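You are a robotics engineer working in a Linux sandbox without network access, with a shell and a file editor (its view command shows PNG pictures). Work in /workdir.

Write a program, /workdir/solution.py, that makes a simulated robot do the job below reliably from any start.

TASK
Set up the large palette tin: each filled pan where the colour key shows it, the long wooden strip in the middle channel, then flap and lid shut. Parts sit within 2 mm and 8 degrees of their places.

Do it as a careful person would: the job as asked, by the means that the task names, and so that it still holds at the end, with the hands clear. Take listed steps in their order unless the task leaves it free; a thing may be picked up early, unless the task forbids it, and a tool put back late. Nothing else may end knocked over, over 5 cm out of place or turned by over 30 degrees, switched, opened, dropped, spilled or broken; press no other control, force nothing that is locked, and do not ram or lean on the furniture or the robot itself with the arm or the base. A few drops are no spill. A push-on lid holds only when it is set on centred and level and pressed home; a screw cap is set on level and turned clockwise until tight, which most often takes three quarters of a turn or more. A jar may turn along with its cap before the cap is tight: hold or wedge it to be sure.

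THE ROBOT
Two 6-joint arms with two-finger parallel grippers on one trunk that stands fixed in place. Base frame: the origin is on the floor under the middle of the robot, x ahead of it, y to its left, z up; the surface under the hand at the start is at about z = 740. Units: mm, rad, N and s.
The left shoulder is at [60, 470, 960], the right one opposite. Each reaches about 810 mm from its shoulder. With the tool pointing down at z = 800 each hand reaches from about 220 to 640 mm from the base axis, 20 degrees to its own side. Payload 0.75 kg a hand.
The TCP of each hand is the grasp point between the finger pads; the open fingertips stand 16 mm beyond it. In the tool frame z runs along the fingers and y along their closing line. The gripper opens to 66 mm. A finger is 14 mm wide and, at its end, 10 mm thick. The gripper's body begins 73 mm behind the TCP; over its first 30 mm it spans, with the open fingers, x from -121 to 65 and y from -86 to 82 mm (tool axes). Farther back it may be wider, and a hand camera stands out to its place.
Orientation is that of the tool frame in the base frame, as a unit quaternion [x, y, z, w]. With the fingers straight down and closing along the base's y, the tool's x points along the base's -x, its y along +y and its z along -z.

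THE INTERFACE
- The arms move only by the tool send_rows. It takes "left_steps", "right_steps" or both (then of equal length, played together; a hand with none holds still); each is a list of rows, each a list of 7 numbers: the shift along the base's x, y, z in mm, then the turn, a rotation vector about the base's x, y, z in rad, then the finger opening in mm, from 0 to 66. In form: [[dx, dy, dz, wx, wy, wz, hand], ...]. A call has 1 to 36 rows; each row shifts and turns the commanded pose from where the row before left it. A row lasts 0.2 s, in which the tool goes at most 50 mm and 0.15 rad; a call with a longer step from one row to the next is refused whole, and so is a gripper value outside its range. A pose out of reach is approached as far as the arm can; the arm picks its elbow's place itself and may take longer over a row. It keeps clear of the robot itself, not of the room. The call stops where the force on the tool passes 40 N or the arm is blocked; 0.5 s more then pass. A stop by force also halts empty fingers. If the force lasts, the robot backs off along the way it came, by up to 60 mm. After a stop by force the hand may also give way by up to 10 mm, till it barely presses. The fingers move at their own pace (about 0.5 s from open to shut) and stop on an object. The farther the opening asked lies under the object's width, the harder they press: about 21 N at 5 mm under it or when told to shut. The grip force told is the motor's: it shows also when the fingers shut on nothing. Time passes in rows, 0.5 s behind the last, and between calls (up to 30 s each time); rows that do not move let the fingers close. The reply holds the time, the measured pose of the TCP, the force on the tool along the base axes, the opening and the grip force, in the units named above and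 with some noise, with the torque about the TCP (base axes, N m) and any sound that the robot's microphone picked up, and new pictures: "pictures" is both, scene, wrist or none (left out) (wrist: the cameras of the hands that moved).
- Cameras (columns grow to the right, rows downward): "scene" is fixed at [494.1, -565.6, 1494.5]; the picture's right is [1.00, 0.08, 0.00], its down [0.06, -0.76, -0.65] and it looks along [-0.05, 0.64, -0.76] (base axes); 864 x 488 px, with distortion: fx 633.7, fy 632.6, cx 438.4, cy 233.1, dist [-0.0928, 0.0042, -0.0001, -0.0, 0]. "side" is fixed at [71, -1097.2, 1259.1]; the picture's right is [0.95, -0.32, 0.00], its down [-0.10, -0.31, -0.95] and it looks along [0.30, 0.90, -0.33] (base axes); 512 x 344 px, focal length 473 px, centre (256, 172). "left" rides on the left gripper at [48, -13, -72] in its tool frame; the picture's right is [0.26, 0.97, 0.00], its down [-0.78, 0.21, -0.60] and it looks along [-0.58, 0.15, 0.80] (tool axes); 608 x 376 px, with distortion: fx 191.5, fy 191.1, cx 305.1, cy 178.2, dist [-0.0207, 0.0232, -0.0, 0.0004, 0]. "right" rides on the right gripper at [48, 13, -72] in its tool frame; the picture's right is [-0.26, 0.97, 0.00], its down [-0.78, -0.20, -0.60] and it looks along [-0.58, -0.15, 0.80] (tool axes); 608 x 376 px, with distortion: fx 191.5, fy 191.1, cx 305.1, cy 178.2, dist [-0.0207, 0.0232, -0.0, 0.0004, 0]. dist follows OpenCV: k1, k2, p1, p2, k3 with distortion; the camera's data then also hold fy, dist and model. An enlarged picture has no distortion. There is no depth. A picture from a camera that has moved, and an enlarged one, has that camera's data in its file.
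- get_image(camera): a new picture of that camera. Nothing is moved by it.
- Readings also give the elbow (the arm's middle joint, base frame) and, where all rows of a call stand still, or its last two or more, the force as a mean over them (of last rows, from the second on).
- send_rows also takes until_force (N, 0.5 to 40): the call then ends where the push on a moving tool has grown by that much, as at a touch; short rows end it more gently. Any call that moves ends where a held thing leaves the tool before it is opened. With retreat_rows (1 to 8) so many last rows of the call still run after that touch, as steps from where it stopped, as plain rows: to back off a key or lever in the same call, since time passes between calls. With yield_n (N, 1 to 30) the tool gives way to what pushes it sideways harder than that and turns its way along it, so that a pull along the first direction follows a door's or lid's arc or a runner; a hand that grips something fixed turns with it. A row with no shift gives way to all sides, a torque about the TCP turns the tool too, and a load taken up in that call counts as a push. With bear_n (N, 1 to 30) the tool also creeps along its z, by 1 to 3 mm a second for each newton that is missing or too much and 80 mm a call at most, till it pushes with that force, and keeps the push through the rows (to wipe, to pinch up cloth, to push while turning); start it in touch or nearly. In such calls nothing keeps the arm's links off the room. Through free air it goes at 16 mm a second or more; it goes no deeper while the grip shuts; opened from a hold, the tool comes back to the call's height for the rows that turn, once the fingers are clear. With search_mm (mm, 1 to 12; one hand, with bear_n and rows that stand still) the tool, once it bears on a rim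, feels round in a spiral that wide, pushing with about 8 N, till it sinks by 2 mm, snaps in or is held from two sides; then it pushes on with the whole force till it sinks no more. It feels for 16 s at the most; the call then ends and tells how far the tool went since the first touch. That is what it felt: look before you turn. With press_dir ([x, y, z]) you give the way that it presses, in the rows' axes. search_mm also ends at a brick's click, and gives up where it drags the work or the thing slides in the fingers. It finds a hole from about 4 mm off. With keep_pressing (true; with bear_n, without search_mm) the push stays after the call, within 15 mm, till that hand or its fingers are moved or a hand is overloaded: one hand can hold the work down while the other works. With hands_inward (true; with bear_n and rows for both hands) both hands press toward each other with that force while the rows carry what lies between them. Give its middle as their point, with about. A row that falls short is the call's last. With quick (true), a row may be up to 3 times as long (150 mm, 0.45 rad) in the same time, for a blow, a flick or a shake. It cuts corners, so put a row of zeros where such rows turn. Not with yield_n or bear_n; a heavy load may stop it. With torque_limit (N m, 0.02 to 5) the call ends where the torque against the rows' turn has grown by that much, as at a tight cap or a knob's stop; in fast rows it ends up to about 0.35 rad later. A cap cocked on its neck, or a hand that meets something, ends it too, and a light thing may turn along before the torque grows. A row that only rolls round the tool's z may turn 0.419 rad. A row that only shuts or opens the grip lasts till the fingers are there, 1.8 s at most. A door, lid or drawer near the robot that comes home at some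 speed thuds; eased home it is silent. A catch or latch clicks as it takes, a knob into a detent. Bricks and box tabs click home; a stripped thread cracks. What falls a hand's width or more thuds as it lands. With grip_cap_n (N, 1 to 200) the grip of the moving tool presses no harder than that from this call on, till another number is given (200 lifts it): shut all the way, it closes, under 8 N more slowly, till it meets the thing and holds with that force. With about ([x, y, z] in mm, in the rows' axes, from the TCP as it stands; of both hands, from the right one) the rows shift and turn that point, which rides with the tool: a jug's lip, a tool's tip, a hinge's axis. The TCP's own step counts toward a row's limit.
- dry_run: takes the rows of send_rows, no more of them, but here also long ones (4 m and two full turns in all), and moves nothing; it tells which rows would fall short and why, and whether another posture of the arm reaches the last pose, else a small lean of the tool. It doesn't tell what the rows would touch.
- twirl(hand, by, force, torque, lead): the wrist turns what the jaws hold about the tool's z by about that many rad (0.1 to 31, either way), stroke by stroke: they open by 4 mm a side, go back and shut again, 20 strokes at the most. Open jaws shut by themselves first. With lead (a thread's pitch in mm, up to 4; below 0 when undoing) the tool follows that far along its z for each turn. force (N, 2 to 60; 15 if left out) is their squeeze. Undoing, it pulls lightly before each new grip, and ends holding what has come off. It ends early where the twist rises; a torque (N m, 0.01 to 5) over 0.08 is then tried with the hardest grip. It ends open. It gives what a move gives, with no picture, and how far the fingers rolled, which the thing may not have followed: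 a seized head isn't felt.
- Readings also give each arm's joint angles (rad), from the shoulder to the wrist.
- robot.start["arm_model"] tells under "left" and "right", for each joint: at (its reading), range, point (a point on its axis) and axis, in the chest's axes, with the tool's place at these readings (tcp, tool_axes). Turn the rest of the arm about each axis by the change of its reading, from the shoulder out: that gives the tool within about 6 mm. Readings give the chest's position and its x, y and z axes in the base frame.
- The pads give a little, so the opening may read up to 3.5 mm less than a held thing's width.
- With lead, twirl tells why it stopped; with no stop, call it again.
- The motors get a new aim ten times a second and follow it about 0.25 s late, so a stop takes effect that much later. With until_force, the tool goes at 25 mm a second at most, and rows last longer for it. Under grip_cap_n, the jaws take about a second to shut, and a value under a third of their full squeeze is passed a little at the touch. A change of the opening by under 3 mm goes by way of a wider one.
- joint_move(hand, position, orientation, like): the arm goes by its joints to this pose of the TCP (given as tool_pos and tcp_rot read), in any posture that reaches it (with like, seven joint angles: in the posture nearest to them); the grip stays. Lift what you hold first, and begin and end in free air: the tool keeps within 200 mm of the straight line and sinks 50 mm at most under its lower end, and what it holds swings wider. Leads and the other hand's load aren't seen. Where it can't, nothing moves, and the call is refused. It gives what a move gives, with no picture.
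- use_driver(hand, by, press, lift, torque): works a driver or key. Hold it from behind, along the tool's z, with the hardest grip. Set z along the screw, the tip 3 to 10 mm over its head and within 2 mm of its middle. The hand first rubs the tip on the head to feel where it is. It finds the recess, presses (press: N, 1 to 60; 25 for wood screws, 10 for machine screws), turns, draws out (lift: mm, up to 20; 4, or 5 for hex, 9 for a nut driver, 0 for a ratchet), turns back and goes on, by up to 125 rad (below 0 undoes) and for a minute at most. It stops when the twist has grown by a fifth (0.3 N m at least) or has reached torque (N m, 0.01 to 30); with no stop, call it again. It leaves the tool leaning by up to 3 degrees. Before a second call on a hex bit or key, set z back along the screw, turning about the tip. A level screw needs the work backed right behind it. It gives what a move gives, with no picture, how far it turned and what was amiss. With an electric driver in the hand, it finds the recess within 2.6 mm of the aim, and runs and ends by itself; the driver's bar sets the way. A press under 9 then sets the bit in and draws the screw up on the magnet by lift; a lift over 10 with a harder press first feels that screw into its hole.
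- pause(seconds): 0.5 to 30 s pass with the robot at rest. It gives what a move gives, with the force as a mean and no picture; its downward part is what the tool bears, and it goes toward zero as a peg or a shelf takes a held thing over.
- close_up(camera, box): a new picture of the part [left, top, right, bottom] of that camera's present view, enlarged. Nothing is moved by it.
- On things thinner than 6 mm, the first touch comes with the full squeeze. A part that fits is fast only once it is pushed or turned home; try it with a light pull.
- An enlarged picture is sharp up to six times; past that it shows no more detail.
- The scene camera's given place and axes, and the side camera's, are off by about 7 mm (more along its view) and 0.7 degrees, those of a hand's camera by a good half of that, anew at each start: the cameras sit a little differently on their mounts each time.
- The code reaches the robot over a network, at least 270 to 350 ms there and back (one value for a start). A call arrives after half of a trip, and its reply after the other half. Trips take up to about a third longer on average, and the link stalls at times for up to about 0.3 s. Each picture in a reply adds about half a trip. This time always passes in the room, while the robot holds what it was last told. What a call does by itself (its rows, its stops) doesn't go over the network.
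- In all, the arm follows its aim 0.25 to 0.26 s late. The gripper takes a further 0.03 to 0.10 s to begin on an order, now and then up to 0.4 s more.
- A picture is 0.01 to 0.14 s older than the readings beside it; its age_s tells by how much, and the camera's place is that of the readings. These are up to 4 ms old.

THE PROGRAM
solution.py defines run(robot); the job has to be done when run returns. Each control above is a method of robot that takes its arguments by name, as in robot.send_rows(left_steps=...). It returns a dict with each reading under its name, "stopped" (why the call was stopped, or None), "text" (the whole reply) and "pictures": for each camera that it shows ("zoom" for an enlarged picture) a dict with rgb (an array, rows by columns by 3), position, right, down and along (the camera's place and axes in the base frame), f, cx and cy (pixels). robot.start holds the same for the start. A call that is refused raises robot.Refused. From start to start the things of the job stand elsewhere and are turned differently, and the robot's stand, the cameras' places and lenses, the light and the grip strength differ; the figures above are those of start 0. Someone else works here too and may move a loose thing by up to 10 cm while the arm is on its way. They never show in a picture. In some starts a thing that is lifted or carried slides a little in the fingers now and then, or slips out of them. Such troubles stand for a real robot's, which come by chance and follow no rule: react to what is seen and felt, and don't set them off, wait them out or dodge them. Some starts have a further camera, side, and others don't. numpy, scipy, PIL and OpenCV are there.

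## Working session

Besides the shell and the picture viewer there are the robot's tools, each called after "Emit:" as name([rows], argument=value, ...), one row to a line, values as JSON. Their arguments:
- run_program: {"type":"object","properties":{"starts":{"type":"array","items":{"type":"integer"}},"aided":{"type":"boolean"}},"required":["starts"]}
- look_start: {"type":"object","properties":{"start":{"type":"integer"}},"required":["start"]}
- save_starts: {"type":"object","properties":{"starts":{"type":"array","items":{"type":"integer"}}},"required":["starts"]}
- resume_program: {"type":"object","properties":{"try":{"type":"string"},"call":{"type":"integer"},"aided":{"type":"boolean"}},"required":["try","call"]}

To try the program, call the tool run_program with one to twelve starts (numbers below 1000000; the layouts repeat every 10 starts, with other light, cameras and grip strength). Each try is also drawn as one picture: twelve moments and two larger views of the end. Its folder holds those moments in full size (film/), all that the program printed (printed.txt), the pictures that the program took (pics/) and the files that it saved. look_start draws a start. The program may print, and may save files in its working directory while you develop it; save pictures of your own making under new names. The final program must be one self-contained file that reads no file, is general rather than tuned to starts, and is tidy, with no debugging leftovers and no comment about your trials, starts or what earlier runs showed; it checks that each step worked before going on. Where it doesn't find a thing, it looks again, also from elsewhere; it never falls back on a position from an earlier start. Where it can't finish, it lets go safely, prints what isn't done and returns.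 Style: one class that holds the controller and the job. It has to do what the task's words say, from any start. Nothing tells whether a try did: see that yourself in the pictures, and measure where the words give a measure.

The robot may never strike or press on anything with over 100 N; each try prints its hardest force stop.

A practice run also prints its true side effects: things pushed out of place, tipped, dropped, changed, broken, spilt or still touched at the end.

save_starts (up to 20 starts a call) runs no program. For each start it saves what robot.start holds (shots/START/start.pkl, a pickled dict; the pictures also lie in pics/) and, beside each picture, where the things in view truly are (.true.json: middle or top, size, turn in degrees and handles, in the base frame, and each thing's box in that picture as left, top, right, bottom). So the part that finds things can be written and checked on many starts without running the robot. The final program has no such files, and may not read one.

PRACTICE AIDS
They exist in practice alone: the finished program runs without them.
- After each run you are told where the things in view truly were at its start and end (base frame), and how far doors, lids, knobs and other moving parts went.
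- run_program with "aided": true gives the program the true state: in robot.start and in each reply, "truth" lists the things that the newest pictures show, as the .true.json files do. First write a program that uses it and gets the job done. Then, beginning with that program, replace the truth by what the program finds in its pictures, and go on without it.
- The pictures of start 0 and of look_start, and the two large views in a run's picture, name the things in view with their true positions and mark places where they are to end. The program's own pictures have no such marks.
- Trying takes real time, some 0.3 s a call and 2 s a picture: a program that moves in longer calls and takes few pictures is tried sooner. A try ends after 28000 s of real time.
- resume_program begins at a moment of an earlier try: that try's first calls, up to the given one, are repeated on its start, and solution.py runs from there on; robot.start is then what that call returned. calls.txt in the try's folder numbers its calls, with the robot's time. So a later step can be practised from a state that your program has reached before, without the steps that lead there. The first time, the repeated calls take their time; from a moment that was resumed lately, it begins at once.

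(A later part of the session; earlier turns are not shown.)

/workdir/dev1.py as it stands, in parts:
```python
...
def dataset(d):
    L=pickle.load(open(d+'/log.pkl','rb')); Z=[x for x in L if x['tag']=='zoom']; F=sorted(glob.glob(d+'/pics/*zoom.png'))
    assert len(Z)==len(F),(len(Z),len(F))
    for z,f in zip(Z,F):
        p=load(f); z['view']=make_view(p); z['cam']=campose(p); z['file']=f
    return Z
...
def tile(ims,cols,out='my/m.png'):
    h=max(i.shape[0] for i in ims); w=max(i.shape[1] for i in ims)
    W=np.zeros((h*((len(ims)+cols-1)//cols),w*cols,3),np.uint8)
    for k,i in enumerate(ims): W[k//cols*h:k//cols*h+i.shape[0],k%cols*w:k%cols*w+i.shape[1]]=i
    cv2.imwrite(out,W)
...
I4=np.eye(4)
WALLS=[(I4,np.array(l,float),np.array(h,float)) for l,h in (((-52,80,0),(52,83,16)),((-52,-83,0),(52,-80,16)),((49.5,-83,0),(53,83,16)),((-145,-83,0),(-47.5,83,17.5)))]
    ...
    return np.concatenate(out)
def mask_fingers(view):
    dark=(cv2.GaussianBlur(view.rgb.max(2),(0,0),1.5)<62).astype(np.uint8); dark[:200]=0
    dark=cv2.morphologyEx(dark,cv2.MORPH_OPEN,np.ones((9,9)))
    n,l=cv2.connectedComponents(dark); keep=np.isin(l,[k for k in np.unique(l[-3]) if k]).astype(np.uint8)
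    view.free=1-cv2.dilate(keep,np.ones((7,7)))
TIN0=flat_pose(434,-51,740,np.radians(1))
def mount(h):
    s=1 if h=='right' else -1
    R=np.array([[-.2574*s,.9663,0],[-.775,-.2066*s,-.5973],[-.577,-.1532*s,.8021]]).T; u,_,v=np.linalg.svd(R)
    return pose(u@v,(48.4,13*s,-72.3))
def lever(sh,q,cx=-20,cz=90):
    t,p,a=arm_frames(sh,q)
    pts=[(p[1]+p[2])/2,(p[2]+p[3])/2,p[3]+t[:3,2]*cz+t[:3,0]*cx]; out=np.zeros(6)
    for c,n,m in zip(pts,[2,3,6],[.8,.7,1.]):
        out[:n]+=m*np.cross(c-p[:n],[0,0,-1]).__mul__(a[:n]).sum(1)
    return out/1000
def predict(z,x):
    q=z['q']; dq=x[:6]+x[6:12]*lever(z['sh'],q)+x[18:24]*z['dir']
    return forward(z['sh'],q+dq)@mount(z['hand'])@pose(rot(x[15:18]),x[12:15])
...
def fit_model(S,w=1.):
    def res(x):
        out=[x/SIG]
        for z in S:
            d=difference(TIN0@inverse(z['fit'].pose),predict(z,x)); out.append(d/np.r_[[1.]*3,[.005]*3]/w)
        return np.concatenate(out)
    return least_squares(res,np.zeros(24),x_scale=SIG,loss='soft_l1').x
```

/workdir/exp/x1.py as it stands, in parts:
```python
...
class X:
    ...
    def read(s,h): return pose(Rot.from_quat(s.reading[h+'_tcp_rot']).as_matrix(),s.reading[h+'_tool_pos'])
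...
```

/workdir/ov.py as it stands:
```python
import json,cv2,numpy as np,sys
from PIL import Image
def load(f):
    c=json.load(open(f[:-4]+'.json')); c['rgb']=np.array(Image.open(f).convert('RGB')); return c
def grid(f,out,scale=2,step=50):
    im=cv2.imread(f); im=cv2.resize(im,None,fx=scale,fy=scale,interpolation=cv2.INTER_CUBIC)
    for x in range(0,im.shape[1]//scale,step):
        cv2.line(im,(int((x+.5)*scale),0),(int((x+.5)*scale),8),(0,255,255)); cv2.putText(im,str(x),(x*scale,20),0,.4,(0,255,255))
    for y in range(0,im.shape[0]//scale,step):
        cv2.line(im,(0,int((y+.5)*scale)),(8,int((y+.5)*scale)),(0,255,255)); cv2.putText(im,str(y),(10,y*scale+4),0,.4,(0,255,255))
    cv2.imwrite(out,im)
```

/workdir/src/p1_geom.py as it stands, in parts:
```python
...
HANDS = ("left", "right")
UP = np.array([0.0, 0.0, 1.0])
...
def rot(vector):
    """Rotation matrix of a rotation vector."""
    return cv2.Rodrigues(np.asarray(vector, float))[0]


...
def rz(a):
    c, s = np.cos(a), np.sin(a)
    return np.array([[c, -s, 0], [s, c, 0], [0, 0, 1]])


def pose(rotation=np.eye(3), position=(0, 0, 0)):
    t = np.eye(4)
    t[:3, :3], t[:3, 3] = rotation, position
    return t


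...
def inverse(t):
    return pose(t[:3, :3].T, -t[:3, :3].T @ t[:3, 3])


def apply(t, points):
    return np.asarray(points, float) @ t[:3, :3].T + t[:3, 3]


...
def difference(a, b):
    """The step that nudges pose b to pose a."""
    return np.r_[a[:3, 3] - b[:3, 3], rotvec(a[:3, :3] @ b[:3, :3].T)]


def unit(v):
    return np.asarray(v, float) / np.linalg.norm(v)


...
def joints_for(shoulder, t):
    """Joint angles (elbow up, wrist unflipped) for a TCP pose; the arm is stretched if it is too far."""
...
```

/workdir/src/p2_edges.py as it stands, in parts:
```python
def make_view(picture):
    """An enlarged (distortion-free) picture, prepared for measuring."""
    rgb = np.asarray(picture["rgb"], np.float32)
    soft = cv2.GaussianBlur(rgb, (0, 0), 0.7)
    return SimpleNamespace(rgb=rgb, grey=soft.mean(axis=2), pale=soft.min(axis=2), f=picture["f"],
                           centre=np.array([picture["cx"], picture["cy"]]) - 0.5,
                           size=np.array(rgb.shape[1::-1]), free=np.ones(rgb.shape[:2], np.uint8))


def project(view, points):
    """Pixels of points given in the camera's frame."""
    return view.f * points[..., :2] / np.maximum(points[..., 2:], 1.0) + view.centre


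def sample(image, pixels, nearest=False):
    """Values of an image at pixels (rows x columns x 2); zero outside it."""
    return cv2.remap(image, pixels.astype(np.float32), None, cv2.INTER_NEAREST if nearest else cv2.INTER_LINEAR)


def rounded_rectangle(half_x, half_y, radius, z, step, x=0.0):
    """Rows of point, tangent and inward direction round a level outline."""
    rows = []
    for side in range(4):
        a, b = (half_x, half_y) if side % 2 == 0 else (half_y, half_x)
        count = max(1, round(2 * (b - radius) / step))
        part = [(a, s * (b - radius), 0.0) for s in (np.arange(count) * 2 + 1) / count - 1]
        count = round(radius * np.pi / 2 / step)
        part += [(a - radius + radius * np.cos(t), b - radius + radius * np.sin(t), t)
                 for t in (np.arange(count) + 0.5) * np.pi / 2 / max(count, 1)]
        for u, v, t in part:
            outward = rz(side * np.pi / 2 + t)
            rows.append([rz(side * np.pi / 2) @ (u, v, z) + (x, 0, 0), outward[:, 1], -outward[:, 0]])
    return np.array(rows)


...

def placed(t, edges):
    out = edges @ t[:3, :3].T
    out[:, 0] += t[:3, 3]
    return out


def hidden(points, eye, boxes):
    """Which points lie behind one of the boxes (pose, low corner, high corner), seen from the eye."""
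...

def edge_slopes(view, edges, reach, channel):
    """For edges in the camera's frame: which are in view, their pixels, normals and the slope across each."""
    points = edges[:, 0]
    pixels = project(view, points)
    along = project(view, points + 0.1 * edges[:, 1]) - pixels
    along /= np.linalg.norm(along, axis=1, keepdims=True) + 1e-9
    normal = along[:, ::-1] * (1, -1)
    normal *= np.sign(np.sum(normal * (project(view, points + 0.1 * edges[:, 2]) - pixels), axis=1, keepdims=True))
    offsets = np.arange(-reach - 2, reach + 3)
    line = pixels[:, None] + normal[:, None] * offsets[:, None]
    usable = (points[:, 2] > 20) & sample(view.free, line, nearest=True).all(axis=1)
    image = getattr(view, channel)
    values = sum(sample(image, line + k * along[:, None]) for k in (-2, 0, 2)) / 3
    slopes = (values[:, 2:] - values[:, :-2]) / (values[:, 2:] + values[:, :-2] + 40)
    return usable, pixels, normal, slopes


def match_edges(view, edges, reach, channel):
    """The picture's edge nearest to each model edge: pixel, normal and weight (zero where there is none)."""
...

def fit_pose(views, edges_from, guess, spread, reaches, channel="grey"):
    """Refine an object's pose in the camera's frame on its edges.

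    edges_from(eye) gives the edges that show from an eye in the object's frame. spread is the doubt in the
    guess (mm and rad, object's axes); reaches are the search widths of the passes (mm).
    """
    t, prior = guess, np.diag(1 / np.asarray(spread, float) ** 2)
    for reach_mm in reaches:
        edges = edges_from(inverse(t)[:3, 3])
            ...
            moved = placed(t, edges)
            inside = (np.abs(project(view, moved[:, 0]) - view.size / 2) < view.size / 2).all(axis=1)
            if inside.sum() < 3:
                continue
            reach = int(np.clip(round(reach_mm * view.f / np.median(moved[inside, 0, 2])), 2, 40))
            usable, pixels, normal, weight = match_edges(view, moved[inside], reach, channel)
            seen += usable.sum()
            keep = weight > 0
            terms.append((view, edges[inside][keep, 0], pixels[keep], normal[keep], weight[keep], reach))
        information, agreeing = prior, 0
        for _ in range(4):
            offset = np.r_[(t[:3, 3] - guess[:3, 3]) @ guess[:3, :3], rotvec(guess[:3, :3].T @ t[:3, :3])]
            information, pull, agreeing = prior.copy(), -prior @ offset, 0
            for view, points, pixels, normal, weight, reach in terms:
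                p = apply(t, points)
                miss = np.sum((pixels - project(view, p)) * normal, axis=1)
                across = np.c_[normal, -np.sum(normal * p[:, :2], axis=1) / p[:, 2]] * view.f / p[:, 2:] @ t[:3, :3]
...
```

View /workdir/my/m.png

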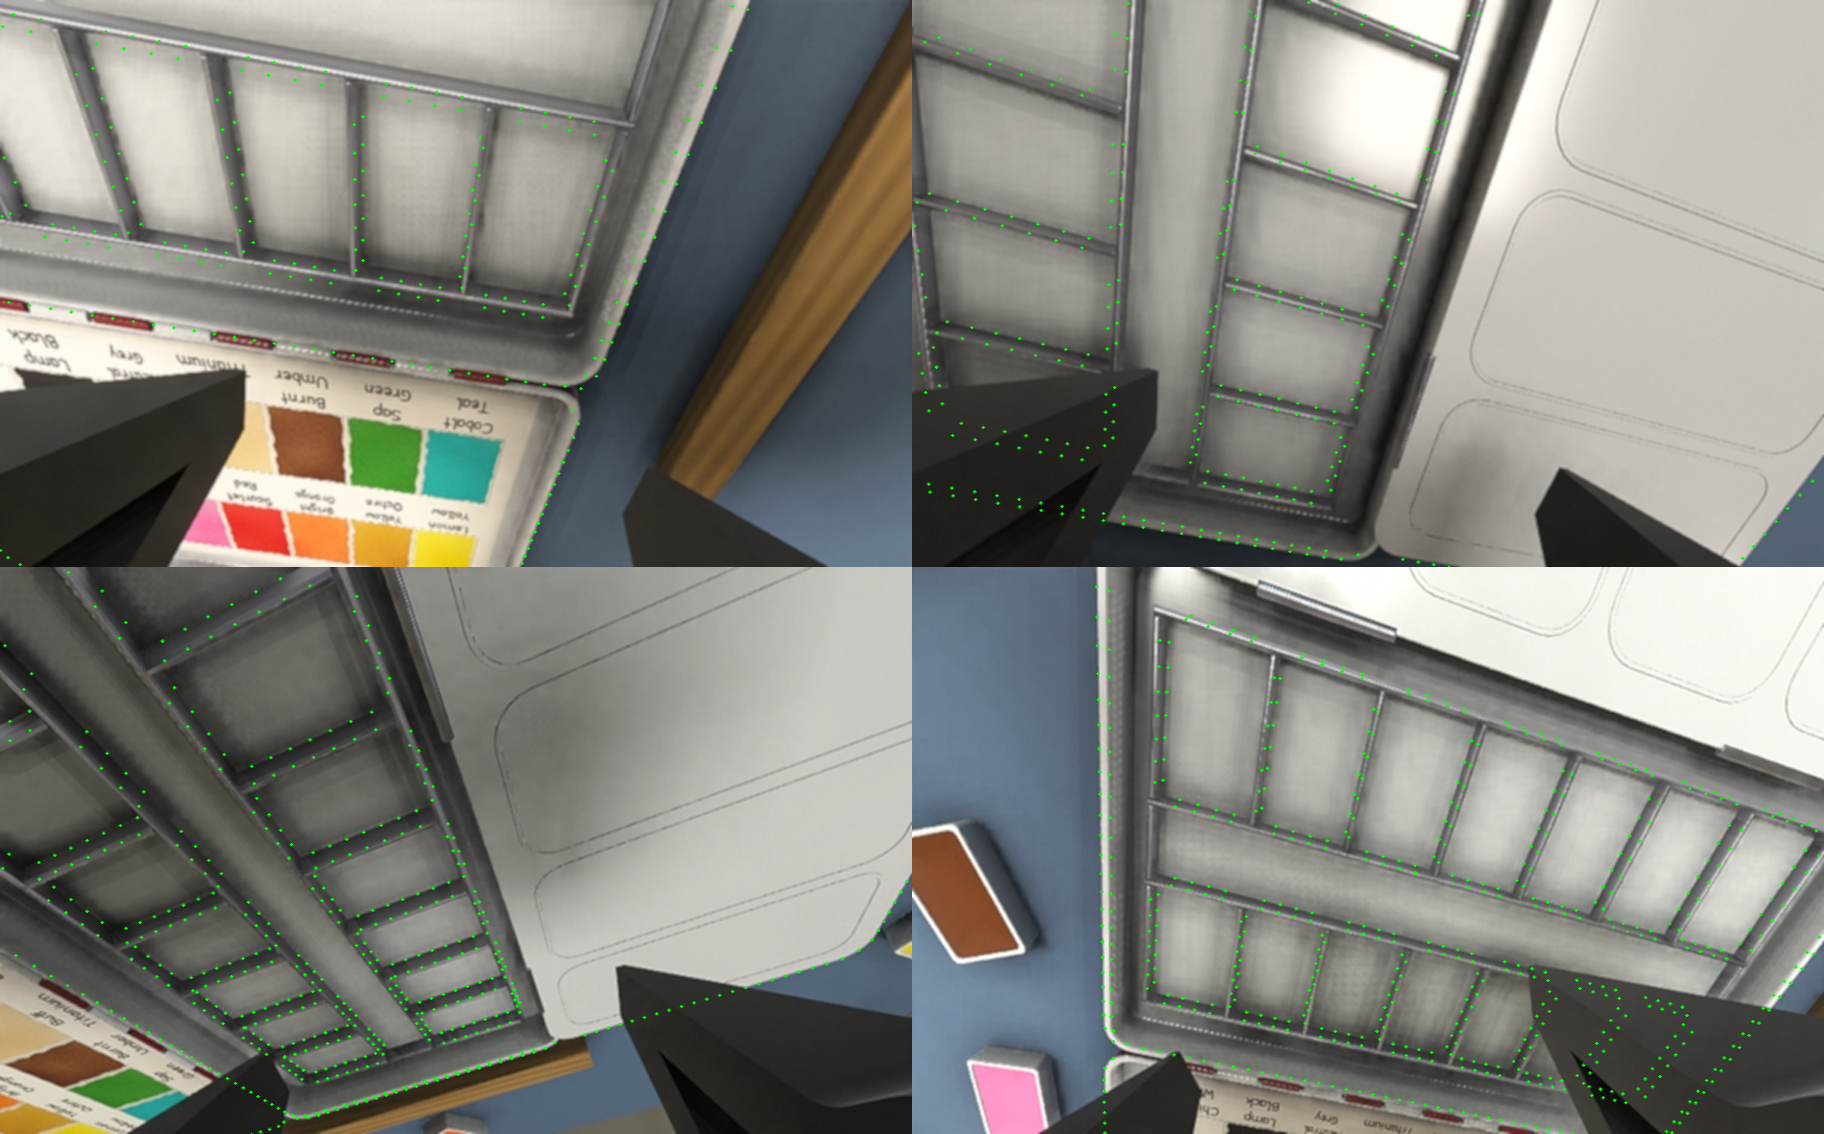

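```bash
cd /workdir; cat >> dev1.py <<'EOF'
def rectify(view,t,z,x0,x1,y0,y1,ppm):
    X,Y=np.meshgrid(np.arange(x0,x1,1/ppm),np.arange(y1,y0,-1/ppm))
    P=apply(t,np.dstack([X,Y,np.full_like(X,z)]))
    im=cv2.remap(view.rgb[...,::-1].astype(np.uint8),project(view,P).astype(np.float32),None,cv2.INTER_CUBIC)
    for x in range(int(np.ceil(x0/10))*10,int(x1),10):
        u=int((x-x0)*ppm); cv2.line(im,(u,0),(u,8),(0,255,255)); cv2.putText(im,str(x),(u-8,20),0,.35,(0,0,255))
    for y in range(int(np.ceil(y0/10))*10,int(y1),10):
        v=int((y1-y)*ppm); cv2.line(im,(0,v),(8,v),(0,255,255)); cv2.putText(im,str(y),(10,v+4),0,.35,(0,0,255))
    return im
EOF
cat > t4.py <<'EOF'
exec(open('dev1.py').read())
Z=dataset('data/d12')[:-1]
F,g=pickle.load(open('data/f12c.pkl','rb'))
for i,f in F.items():
    e=inverse(f.pose)[:3,3]
    if f.share>.8: print(i,e,round(f.share,2),end=' | ')
tile([rectify(Z[0]['view'],F[0].pose,16,-60,65,-90,90,5),rectify(Z[2]['view'],F[2].pose,3,45,165,-90,90,5),rectify(Z[67]['view'],F[67].pose,3,45,165,-90,90,5)],3)
EOF
python3 t4.py
```

```text
0 [ -7.56 -28.36 237.48] 0.84 | 2 [-25.18 -72.37 292.88] 0.81 | 5 [  61.51 -167.27  177.67] 0.84 | 11 [-38.84 -68.8  160.86] 0.8 | 21 [-96.05 -99.88 197.76] 0.88 | 23 [-132.1   -38.75  277.53] 0.86 | 24 [-84.77 -24.85  97.35] 0.83 | 26 [-117.12  -23.02  148.62] 0.83 | 27 [-164.95  -70.65  256.62] 0.92 | 28 [-159.55   90.36  268.62] 0.94 | 29 [ 48.1   50.81 141.9 ] 0.88 | 30 [ 43.04  18.14 138.36] 0.84 | 33 [ -4.98  34.99 274.01] 0.85 | 35 [ 22.16 -17.43 185.8 ] 0.81 | 37 [ 10.89  16.98 125.17] 0.81 | 38 [-12.82  24.81 163.79] 0.89 | 40 [ 14.69  33.98 129.84] 0.88 | 41 [  2.17  53.25 132.51] 0.85 | 42 [ 31.31  74.45 164.84] 0.89 | 43 [ 16.26  87.9  229.64] 0.9 | 44 [ 34.15  48.42 179.72] 0.94 | 48 [-31.21  55.22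 110.43] 0.82 | 51 [-81.12  84.02 191.43] 0.84 | 55 [-36.18  89.25 153.98] 0.8 | 57 [-28.54  80.83 105.54] 0.84 | 58 [-20.49 150.61 143.85] 0.9 | 60 [-22.42 105.49 102.36] 0.86 | 62 [ -6.34 114.7  202.55] 0.84 | 63 [-22.74 144.12  95.12] 0.84 | 67 [ 72.48 227.52 250.64] 0.91 | 71 [ 27.99  47.1  146.28] 0.87 | 
```

View /workdir/my/m.png

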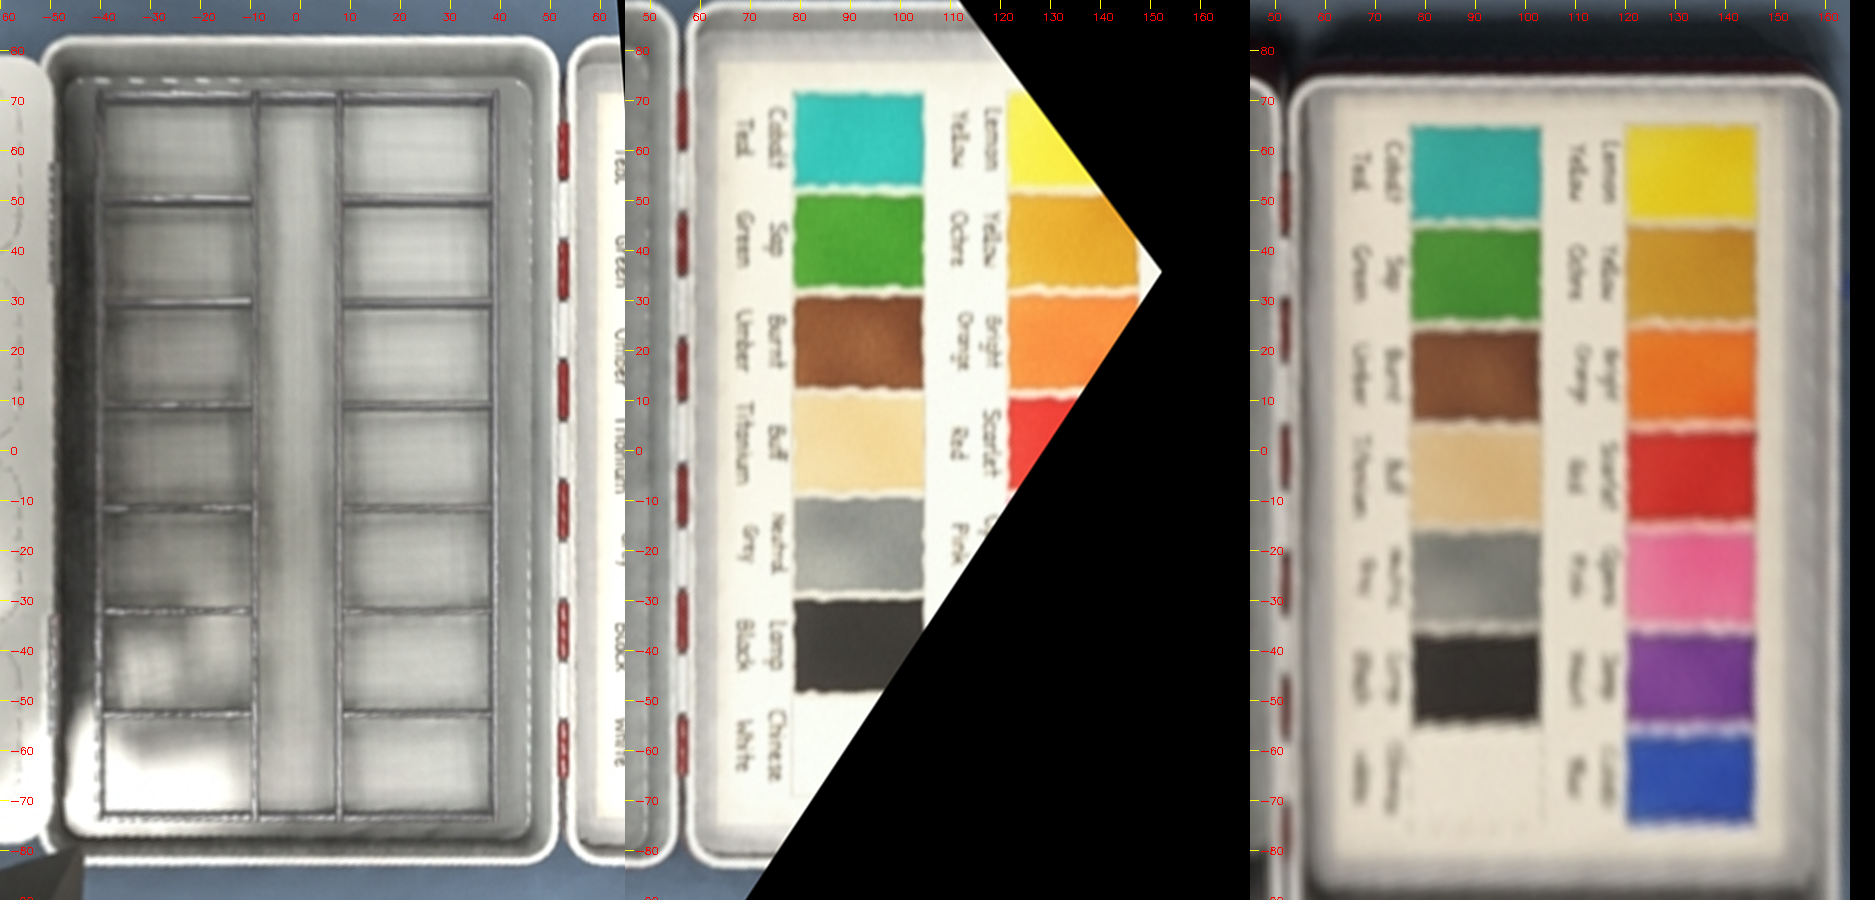

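```bash
cd /workdir; python3 - <<'EOF'
s=open('src/p2_edges.py').read()
a=s.index('def rounded_rectangle'); b=s.index('def placed')
s=s[:a]+'''def outline(half_x, half_y, radius, z, step, x=0.0):
    """Edges round a level rounded rectangle that is brighter inside.

    An edge is four vectors: a point, its tangent, the way to the brighter side and the side it shows from.
    """
    rows = []
    for side in range(4):
        a, b = (half_x, half_y) if side % 2 == 0 else (half_y, half_x)
        count = max(1, round(2 * (b - radius) / step))
        part = [(a, s * (b - radius), 0.0) for s in (np.arange(count) * 2 + 1) / count - 1]
        count = round(radius * np.pi / 2 / step)
        part += [(a - radius + radius * np.cos(t), b - radius + radius * np.sin(t), t)
                 for t in (np.arange(count) + 0.5) * np.pi / 2 / max(count, 1)]
        for u, v, t in part:
            outward = rz(side * np.pi / 2 + t)
            rows.append([rz(side * np.pi / 2) @ (u, v, z) + (x, 0, 0), outward[:, 1], -outward[:, 0], UP])
    return np.array(rows)


def segment(start, end, bright, step, face=UP):
    """Edges along a straight line."""
    start, end = np.asarray(start, float), np.asarray(end, float)
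    count = max(1, round(np.linalg.norm(end - start) / step))
    rows = np.empty((count, 4, 3))
    rows[:, 0] = start + np.outer((np.arange(count) + 0.5) / count, end - start)
    rows[:, 1], rows[:, 2], rows[:, 3] = unit(end - start), bright, face
    return rows


def flipped(edges):
    """The same edges, brighter on the other side."""
    return edges * np.array([1, 1, -1, 1])[:, None]


def faced(edges, sign):
    """The same edges, showing only from their brighter (1) or darker (-1) side."""
    return np.concatenate([edges[:, :3], sign * edges[:, 2:3]], axis=1)


def showing(edges, eye, boxes=()):
    """The edges that face the eye and aren't behind a box."""
    edges = edges[np.sum((eye - edges[:, 0]) * edges[:, 3], axis=1) > 0]
    return edges[~hidden(edges[:, 0], eye, boxes)]


'''+s[b:]
s=s.replace('''def edge_slopes(view, edges, reach, channel):''','def edge_slopes(view, edges, reach):').replace('''    image = getattr(view, channel)
''','').replace('sample(image, line + k','sample(view.pale, line + k').replace(', reach, channel)',', reach)').replace(', reaches, channel="grey")',', reaches)').replace('grey=soft.mean(axis=2), ','')
open('src/p2_edges.py','w').write(s)
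s=open('dev1.py').read()
a=s.index('G=dict('); b=s.index('I4=')
s=s[:a]+'''G=dict(rim_x=52,rim_y=83,rim_z=16,rimn_d=0.,rimn_z=15.5,in_w=1.9,in_z=15.8,inn_w=1.9,inn_z=16,pitch=21.5,r0=9.0,r1=40.8,foot=1.,floor=2.6,
       flap_x=-144.9,flap_y=78.5,flap_z=17.5,flap_x0=-48.3,lid_x0=53,lid_x1=158.3,lid_y=83.2,lid_z=15.8,lidn_d=0.,lidn_z=15.5,
       k_x=52.5,k_w=1.,k_z=16.5,k_p=24,k_l=6,s_x0=90,s_x1=132.5,s_w=12.8,s_z=8.5,s_p=20,s_l=9.2,s_y=0)
def tin_parts(g,step=3.):
    P={}
    ends=lambda e:e[abs(e[:,2,1])>.6]
    P['rim']=faced(ends(outline(g['rim_x'],g['rim_y'],8,g['rim_z'],step)),1)
    P['rimn']=faced(ends(outline(g['rim_x']+g['rimn_d'],g['rim_y']+g['rimn_d'],8,g['rimn_z'],step)),-1)
    e=flipped(outline(g['rim_x']-g['in_w'],g['rim_y']-g['in_w'],6.1,g['in_z'],step)); P['in']=faced(e[e[:,2,0]>-.6],-1)
    e=flipped(outline(g['rim_x']-g['inn_w'],g['rim_y']-g['inn_w'],6.1,g['inn_z'],step)); P['inn']=faced(e[e[:,2,0]>-.6],1)
    e=outline((-49-g['flap_x'])/2,g['flap_y'],8.8,g['flap_z'],step,(-49+g['flap_x'])/2); P['flap']=e[e[:,0,0]<-58]
    P['flap0']=np.concatenate([segment((g['flap_x0'],a,g['flap_z']),(g['flap_x0'],b,g['flap_z']),(-1,0,0),step) for a,b in((-69,-60),(-30,30),(60,69))])
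    e=outline((g['lid_x1']-g['lid_x0'])/2,g['lid_y'],8.4,g['lid_z'],step,(g['lid_x1']+g['lid_x0'])/2); P['lid']=faced(e[e[:,2,0]<.8],1)
    e=outline((g['lid_x1']-g['lid_x0'])/2+g['lidn_d'],g['lid_y']+g['lidn_d'],8.4,g['lidn_z'],step,(g['lid_x1']+g['lid_x0'])/2); P['lidn']=faced(e[e[:,2,0]<.8],-1)
    K=[];K2=[];S=[];S2=[];B=[];D=[]
    for k in np.arange(6)-2.5:
        y=k*g['k_p']
        for s in(-1,1):
            K.append(segment((g['k_x']+s*g['k_w'],y-4,g['k_z']),(g['k_x']+s*g['k_w'],y+4,g['k_z']),(s,0,0),step))
            K2.append(segment((g['k_x']-.3,y+s*g['k_l'],g['k_z']),(g['k_x']+.3,y+s*g['k_l'],g['k_z']),(0,s,0),.3))
    for x in (g['s_x0'],g['s_x1']):
        for k in range(-3,4):
            y=k*g['s_p']+g['s_y']
            for s in(-1,1):
                S.append(segment((x+s*g['s_w'],y-7,g['s_z']),(x+s*g['s_w'],y+7,g['s_z']),(s,0,0),2*step))
                S2.append(segment((x-10,y+s*g['s_l'],g['s_z']),(x+10,y+s*g['s_l'],g['s_z']),(0,s,0),2*step))
    z=g['floor']
    for s in (-1,1):
      for f in(-1,1):
        for k in range(8):
            y=(k-3.5)*g['pitch']+f*g['foot']
            if abs(y)<3.5*g['pitch']: B.append(segment((s*12,y,z),(s*38,y,z),(0,f,0),step,(0,f,0)))
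        for x in (g['r0'],g['r1']):
            x=s*x+f*g['foot']
            if abs(x)<g['r1']:
              for k in range(-3,4): D.append(segment((x,k*21.5-8,z),(x,k*21.5+8,z),(f,0,0),step,(f,0,0)))
    for k,x in zip(('knuckle','kend','swx','swy','rib','rail'),(K,K2,S,S2,B,D)): P[k]=np.concatenate(x)
    return P
'''+s[b:]
a=s.index('WALLS='); b=s.index('def mask_fingers')
s=s[:a]+'''WALLS=[(I4,np.array(l,float),np.array(h,float)) for l,h in (((-52,81.5,0),(158,82.5,15)),((-52,-82.5,0),(158,-81.5,15)),((50.5,-82,0),(54,82,15)),((-145,-78,16),(-48.8,78,17)))]
def model(g,names=None,step=3.):
    E=np.concatenate([e for k,e in tin_parts(g,step).items() if not names or k in names])
    return lambda eye:showing(E,eye,WALLS)
'''+s[b:]
open('dev1.py','w').write(s)
EOF
cat > t5.py <<'EOF'
exec(open('dev1.py').read())
Z=dataset('data/d12')[:-1]
F,_=pickle.load(open('data/f12c.pkl','rb'))
for i,f in F.items(): Z[i]['fit']=f
for z in Z: mask_fingers(z['view'])
g=dict(G); full=model(g); coarse=model(g,('rim','rimn','flap','flap0','lid','lidn','swx'))
X={h:fit_model([z for z in Z if z['hand']==h and 'fit' in z and z['fit'].share>.78]) for h in HANDS}
for z in Z:
    g0=inverse(predict(z,X[z['hand']]))@TIN0; C=[]
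    for st in [g0@pose(position=(dx,dy,0)) for dx,dy in ((0,0),(4,0),(-4,0),(0,4),(0,-4))]+([z['fit'].pose] if 'fit' in z else []):
        f=fit_pose([z['view']],coarse,st,[5,5,5,.02,.02,.02],[6,4]); C.append(fit_pose([z['view']],full,f.pose,[5,5,5,.03,.03,.03],[3,2,1.2,.8]))
    z['fit']=max(C,key=lambda f:f.count)
print(np.array([z['fit'].share for z in Z]))
S=[z for z in Z if z['fit'].share>.6]
free=[k for k in g if k not in('rim_y','rim_z')]
def allp(g):
    P=tin_parts(g); return np.concatenate(list(P.values())),np.concatenate([[k]*len(v) for k,v in P.items()])
for it,rm in enumerate([1.5,1.2,1,1,.8,.8,.8]):
    H=np.eye(len(free))*1; b=np.zeros(len(free)); stats={}
    E,names=allp(g); dE=[]
    for k in free:
        g2=dict(g); g2[k]+=1e-4; dE.append((allp(g2)[0][:,0]-E[:,0])/1e-4)
    dE=np.array(dE); full=model(g)
    for z in S:
        v=z['view']
        z['fit']=fit_pose([v],full,z['fit'].pose,[5,5,5,.05,.05,.05],[rm]); t=z['fit'].pose; eye=inverse(t)[:3,3]
        ok=(np.sum((eye-E[:,0])*E[:,3],1)>0)&~hidden(E[:,0],eye,WALLS)
        M=placed(t,E); reach=int(max(2,round(rm*v.f/np.linalg.norm(eye-[0,0,10]))))
        us,px,n,w=match_edges(v,M,reach); w=w*ok
        miss=np.sum((px-project(v,M[:,0]))*n,1); p=M[:,0]
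        across=np.c_[n,-np.sum(n*p[:,:2],1)/p[:,2]]*v.f/p[:,2:]@t[:3,:3]
        Jp=np.c_[across,np.cross(E[:,0],across)]; Jg=np.einsum('knj,nj->nk',dE,across); ww=w/(1+(miss/(.35*reach))**2)**2
        A=Jp.T@(Jp*ww[:,None])+1e-6*np.eye(6); B=Jp.T@(Jg*ww[:,None])
        H+=Jg.T@(Jg*ww[:,None])-B.T@np.linalg.solve(A,B); b+=Jg.T@(ww*miss)-B.T@np.linalg.solve(A,Jp.T@(ww*miss))
        for k in set(names):
            s=(names==k)&us&ok; stats.setdefault(k,[]).append(np.c_[miss[s]/np.linalg.norm(across[s],axis=1),w[s]])
    d=np.linalg.solve(H,b)*1.3
    for k,x in zip(free,d): g[k]+=x
    if it>4: print({k:round(float(g[k]),2) for k in free},flush=True)
for k,s in stats.items():
    s=np.concatenate(s); m=s[:,1]>0; print(k,len(s),'found %.2f'%m.mean(),'med %.2f mad %.2f'%(np.median(s[m,0]),1.48*np.median(abs(s[m,0]-np.median(s[m,0])))),'w %.2f'%s[m,1].mean())
print(np.array([z['fit'].share for z in S]))
pickle.dump(({i:z['fit'] for i,z in enumerate(Z)},g),open('data/f12d.pkl','wb'))
for h in HANDS:
    T=[z for z in S if z['hand']==h]; x=fit_model(T)
    print(h,len(T),'off',x[:6]*1e3,'sag',x[6:12]*1e3,'mount',x[12:15],x[15:18]*1e3,'back',x[18:]*1e3)
    D=np.array([difference(TIN0@inverse(z['fit'].pose),predict(z,x)) for z in T]); D[:,3:]*=57.3
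    print(D.std(0),np.median(abs(D),0)*1.48)
EOF
time python3 t5.py
```

```text
[0.9  0.81 0.9  0.81 0.79 0.87 0.72 0.81 0.76 0.79 0.72 0.83 0.75 0.86 0.74 0.87 0.84 0.78 0.83 0.86 0.78 0.91 0.74 0.94 0.79 0.71 0.91 0.91 0.92 0.85 0.77 0.82 0.68
 0.85 0.77 0.79 0.91 0.69 0.81 0.76 0.74 0.7  0.86 0.92 0.92 0.79 0.73 0.64 0.72 0.77 0.94 0.83 0.74 0.74 0.78 0.83 0.87 0.72 0.94 0.77 0.76 0.75 0.81 0.86 0.71 0.68
 0.72 0.87 0.8  0.77 0.65 0.78]Traceback (most recent call last):
  File "/workdir/t5.py", line 22, in <module>
    g2=dict(g); g2[k]+=1e-4; dE.append((allp(g2)[0][:,0]-E[:,0])/1e-4)
                                        ~~~~~~~~~~~~~~~~^~~~~~~
ValueError: operands could not be broadcast together with shapes (1400,3) (1404,3) 

real	0m15.642s
user	0m14.859s
sys	0m0.809s
```

```bash
cd /workdir; sed -i 's/k_x.\]-.3,y/k_x'"'"']-.3,y/; s/def tin_parts(g,step=3.)/def tin_parts(g,step=3.07)/; s/def model(g,names=None,step=3.)/def model(g,names=None,step=3.07)/' dev1.py; python3 - <<'EOF'
s=open('/workdir/t5.py').read()
s=s.replace("g2=dict(g); g2[k]+=1e-4; dE.append((allp(g2)[0][:,0]-E[:,0])/1e-4)","""g2=dict(g); g2[k]+=1e-4; E2=allp(g2)[0]; sg=1
        if len(E2)!=len(E): g2[k]-=2e-4; E2=allp(g2)[0]; sg=-1
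        dE.append(sg*(E2[:,0]-E[:,0])/1e-4)""")
open('/workdir/t5.py','w').write(s)
EOF
time python3 t5.py | tail -22
```

```text
{'rim_x': 51.85, 'rimn_d': 0.1, 'rimn_z': 15.74, 'in_w': 1.58, 'in_z': 14.84, 'inn_w': 1.96, 'inn_z': 15.06, 'pitch': 21.58, 'r0': 8.77, 'r1': 41.23, 'foot': 1.16, 'floor': 2.46, 'flap_x': -144.97, 'flap_y': 78.6, 'flap_z': 17.12, 'flap_x0': -48.88, 'lid_x0': 52.69, 'lid_x1': 157.63, 'lid_y': 83.12, 'lid_z': 15.89, 'lidn_d': 0.18, 'lidn_z': 14.99, 'k_x': 52.33, 'k_w': 1.12, 'k_z': 16.12, 'k_p': 23.88, 'k_l': 6.18, 's_x0': 89.25, 's_x1': 131.39, 's_w': 12.48, 's_z': 8.2, 's_p': 19.88, 's_l': 8.76, 's_y': -0.01}
lidn 306 found 1.00 med -0.01 mad 0.07 w 1.00
flap0 1268 found 1.00 med -0.02 mad 0.09 w 1.00
rimn 743 found 1.00 med -0.01 mad 0.06 w 1.00
flap 1568 found 1.00 med 0.00 mad 0.06 w 1.00
swy 1600 found 0.93 med -0.07 mad 0.29 w 0.98
lid 818 found 0.99 med -0.01 mad 0.08 w 1.00
in 3376 found 0.98 med -0.05 mad 0.22 w 0.89
kend 947 found 0.98 med -0.02 mad 0.41 w 0.97
rib 6057 found 0.97 med 0.00 mad 0.11 w 0.96
rim 1447 found 1.00 med -0.03 mad 0.11 w 1.00
knuckle 1431 found 0.97 med 0.01 mad 0.13 w 1.00
inn 905 found 0.98 med -0.02 mad 0.14 w 0.97
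rail 6525 found 0.94 med 0.00 mad 0.11 w 0.90
swx 1088 found 0.94 med -0.06 mad 0.26 w 0.98
[0.94 0.87 0.94 0.83 0.89 0.98 0.87 0.87 0.94 0.93 0.83 0.93 0.84 0.94 0.82 0.98 0.96 0.79 0.88 0.95 0.9  0.98 0.9  0.99 0.9  0.87 0.93 0.97 0.97 0.85 0.8  0.74 0.82
 0.89 0.73 0.82 0.92 0.83 0.9  0.91 0.84 0.79 0.84 0.99 0.95 0.88 0.88 0.81 0.87 0.86 1.   0.97 0.89 0.92 0.91 0.92 0.97 0.8  0.99 0.92 0.87 0.88 0.93 0.96 0.92 0.84
 0.92 0.93 0.89 0.94 0.64 0.81]
left 36 off [ 40.29  36.37 -24.39 -69.91  56.81  16.02] sag [  0.   -20.88  -9.53 -52.01 -58.36  39.24] mount [ 1.83 -1.51  5.75] [ 9.26 -0.44  1.29] back [ 0.05  0.24  0.31 -0.17 -0.56 -0.15]
[0.85 1.23 0.54 0.38 0.31 0.21] [0.48 1.22 0.52 0.39 0.24 0.17]
right 36 off [-16.1   12.07  -7.82  26.59  18.17 -10.18] sag [ 0.   -8.34  7.47  1.51 37.92 28.57] mount [ 2.02 -4.13 -5.17] [ 5.55 -0.3  -2.05] back [ 0.23  0.15  0.28 -0.53 -0.24  0.3 ]
[1.89 1.15 0.57 0.44 0.74 0.08] [0.33 0.63 0.49 0.21 0.07 0.05]
real	0m28.541s
user	0m32.311s
sys	0m0.878s
```

```bash
cd /workdir; cat > t6.py <<'EOF'
exec(open('dev1.py').read())
import matplotlib; matplotlib.use('Agg'); import matplotlib.pyplot as plt
Z=dataset('data/d12')[:-1]
F,g=pickle.load(open('data/f12d.pkl','rb'))
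for i,f in F.items(): Z[i]['fit']=f
fig,ax=plt.subplots(4,6,figsize=(18,10))
for r,h in enumerate(HANDS):
    T=[z for z in Z if z['hand']==h]; x=fit_model(T); M=mount(h)@pose(rot(x[15:18]),x[12:15])
    D=np.array([joints_for(z['sh'],TIN0@inverse(z['fit'].pose)@inverse(M))-z['q'] for z in T])*1e3
    Q=np.array([z['q'] for z in T]); Lv=np.array([lever(z['sh'],z['q']) for z in T]); dr=np.array([z['dir'] for z in T])
    for j in range(6):
        for k,xx in enumerate((Q[:,j],Lv[:,j] if j else np.arange(len(T)))):
            a=ax[2*r+k,j]; a.scatter(xx,D[:,j],c=dr[:,j],cmap='coolwarm',s=18); a.set_title(f'{h} {j} '+('q','lever')[k]); m=np.median(D[:,j]); a.set_ylim(m-25,m+25)
plt.tight_layout(); plt.savefig('my/m.png',dpi=80)
EOF
python3 t6.py
```

```text
Traceback (most recent call last):
  File "/workdir/t6.py", line 2, in <module>
    import matplotlib; matplotlib.use('Agg'); import matplotlib.pyplot as plt
    ^^^^^^^^^^^^^^^^^
ModuleNotFoundError: No module named 'matplotlib'
```

View /workdir/my/m.png

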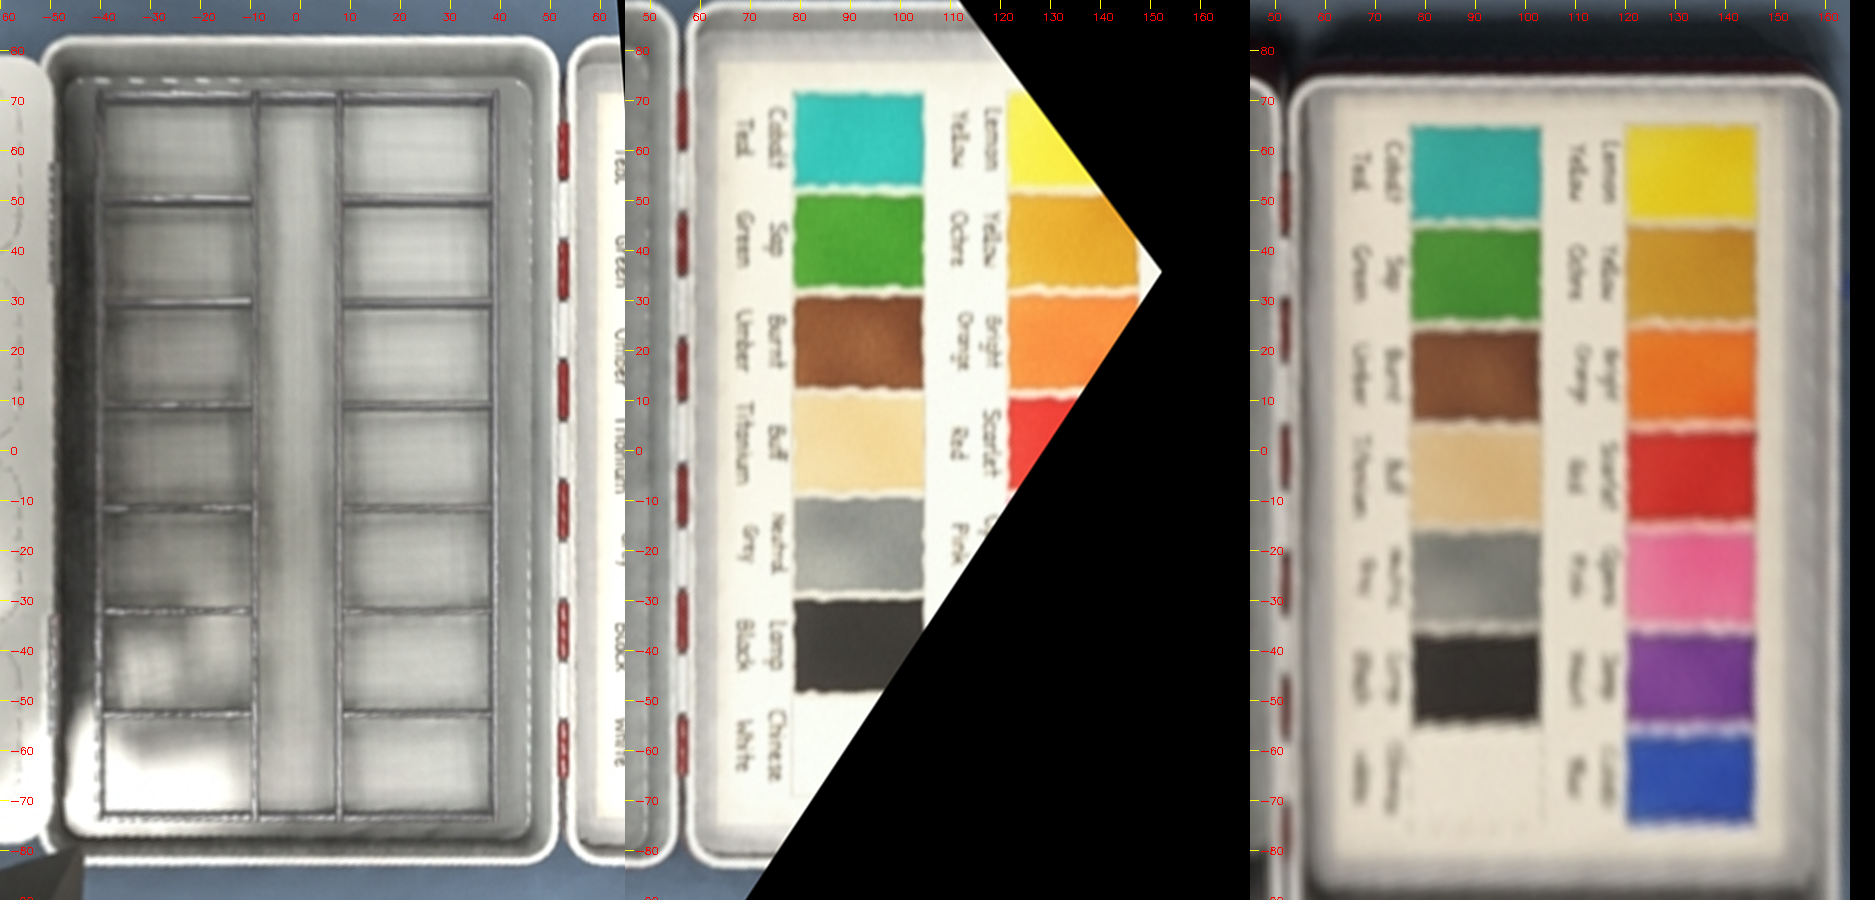

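```bash
cd /workdir; cat >> dev1.py <<'EOF'
def scat(x,y,title='',c=None,ylim=None,size=(240,170)):
    w,h=size; im=np.full((h,w,3),255,np.uint8); x=np.asarray(x,float); y=np.asarray(y,float)
    y0,y1=ylim or (y.min(),y.max()+1e-9); x0,x1=x.min(),x.max()+1e-9
    for i,(a,b) in enumerate(zip(x,y)):
        col=(200,0,0) if c is None or c[i]<0 else (0,0,220)
        cv2.circle(im,(int(10+(a-x0)/(x1-x0)*(w-20)),int(np.clip(h-12-(b-y0)/(y1-y0)*(h-26),0,h-1))),2,col,-1)
    cv2.putText(im,f'{title} y {y0:.3g}..{y1:.3g}',(2,11),0,.38,(0,0,0)); cv2.putText(im,f'{x0:.3g}..{x1:.3g}',(2,h-2),0,.35,(0,0,0)); cv2.rectangle(im,(0,0),(w-1,h-1),(180,180,180))
    return im
EOF
cat > t6.py <<'EOF'
exec(open('dev1.py').read())
Z=dataset('data/d12')[:-1]
F,g=pickle.load(open('data/f12d.pkl','rb'))
for i,f in F.items(): Z[i]['fit']=f
ims=[]
for r,h in enumerate(HANDS):
    T=[z for z in Z if z['hand']==h]; x=fit_model(T); M=mount(h)@pose(rot(x[15:18]),x[12:15])
    D=np.array([joints_for(z['sh'],TIN0@inverse(z['fit'].pose)@inverse(M))-z['q'] for z in T])*1e3
    Q=np.array([z['q'] for z in T]); Lv=np.array([lever(z['sh'],z['q']) for z in T]); dr=np.array([z['dir'] for z in T])
    for k in range(2):
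        for j in range(6):
            m=np.median(D[:,j]); ims.append(scat((Q[:,j],Lv[:,j] if j else np.arange(len(T)))[k],D[:,j],f'{h} {j} '+('q','lever')[k],dr[:,j],(m-20,m+20)))
tile(ims,6)
EOF
python3 t6.py
```

```text
(no output)
```

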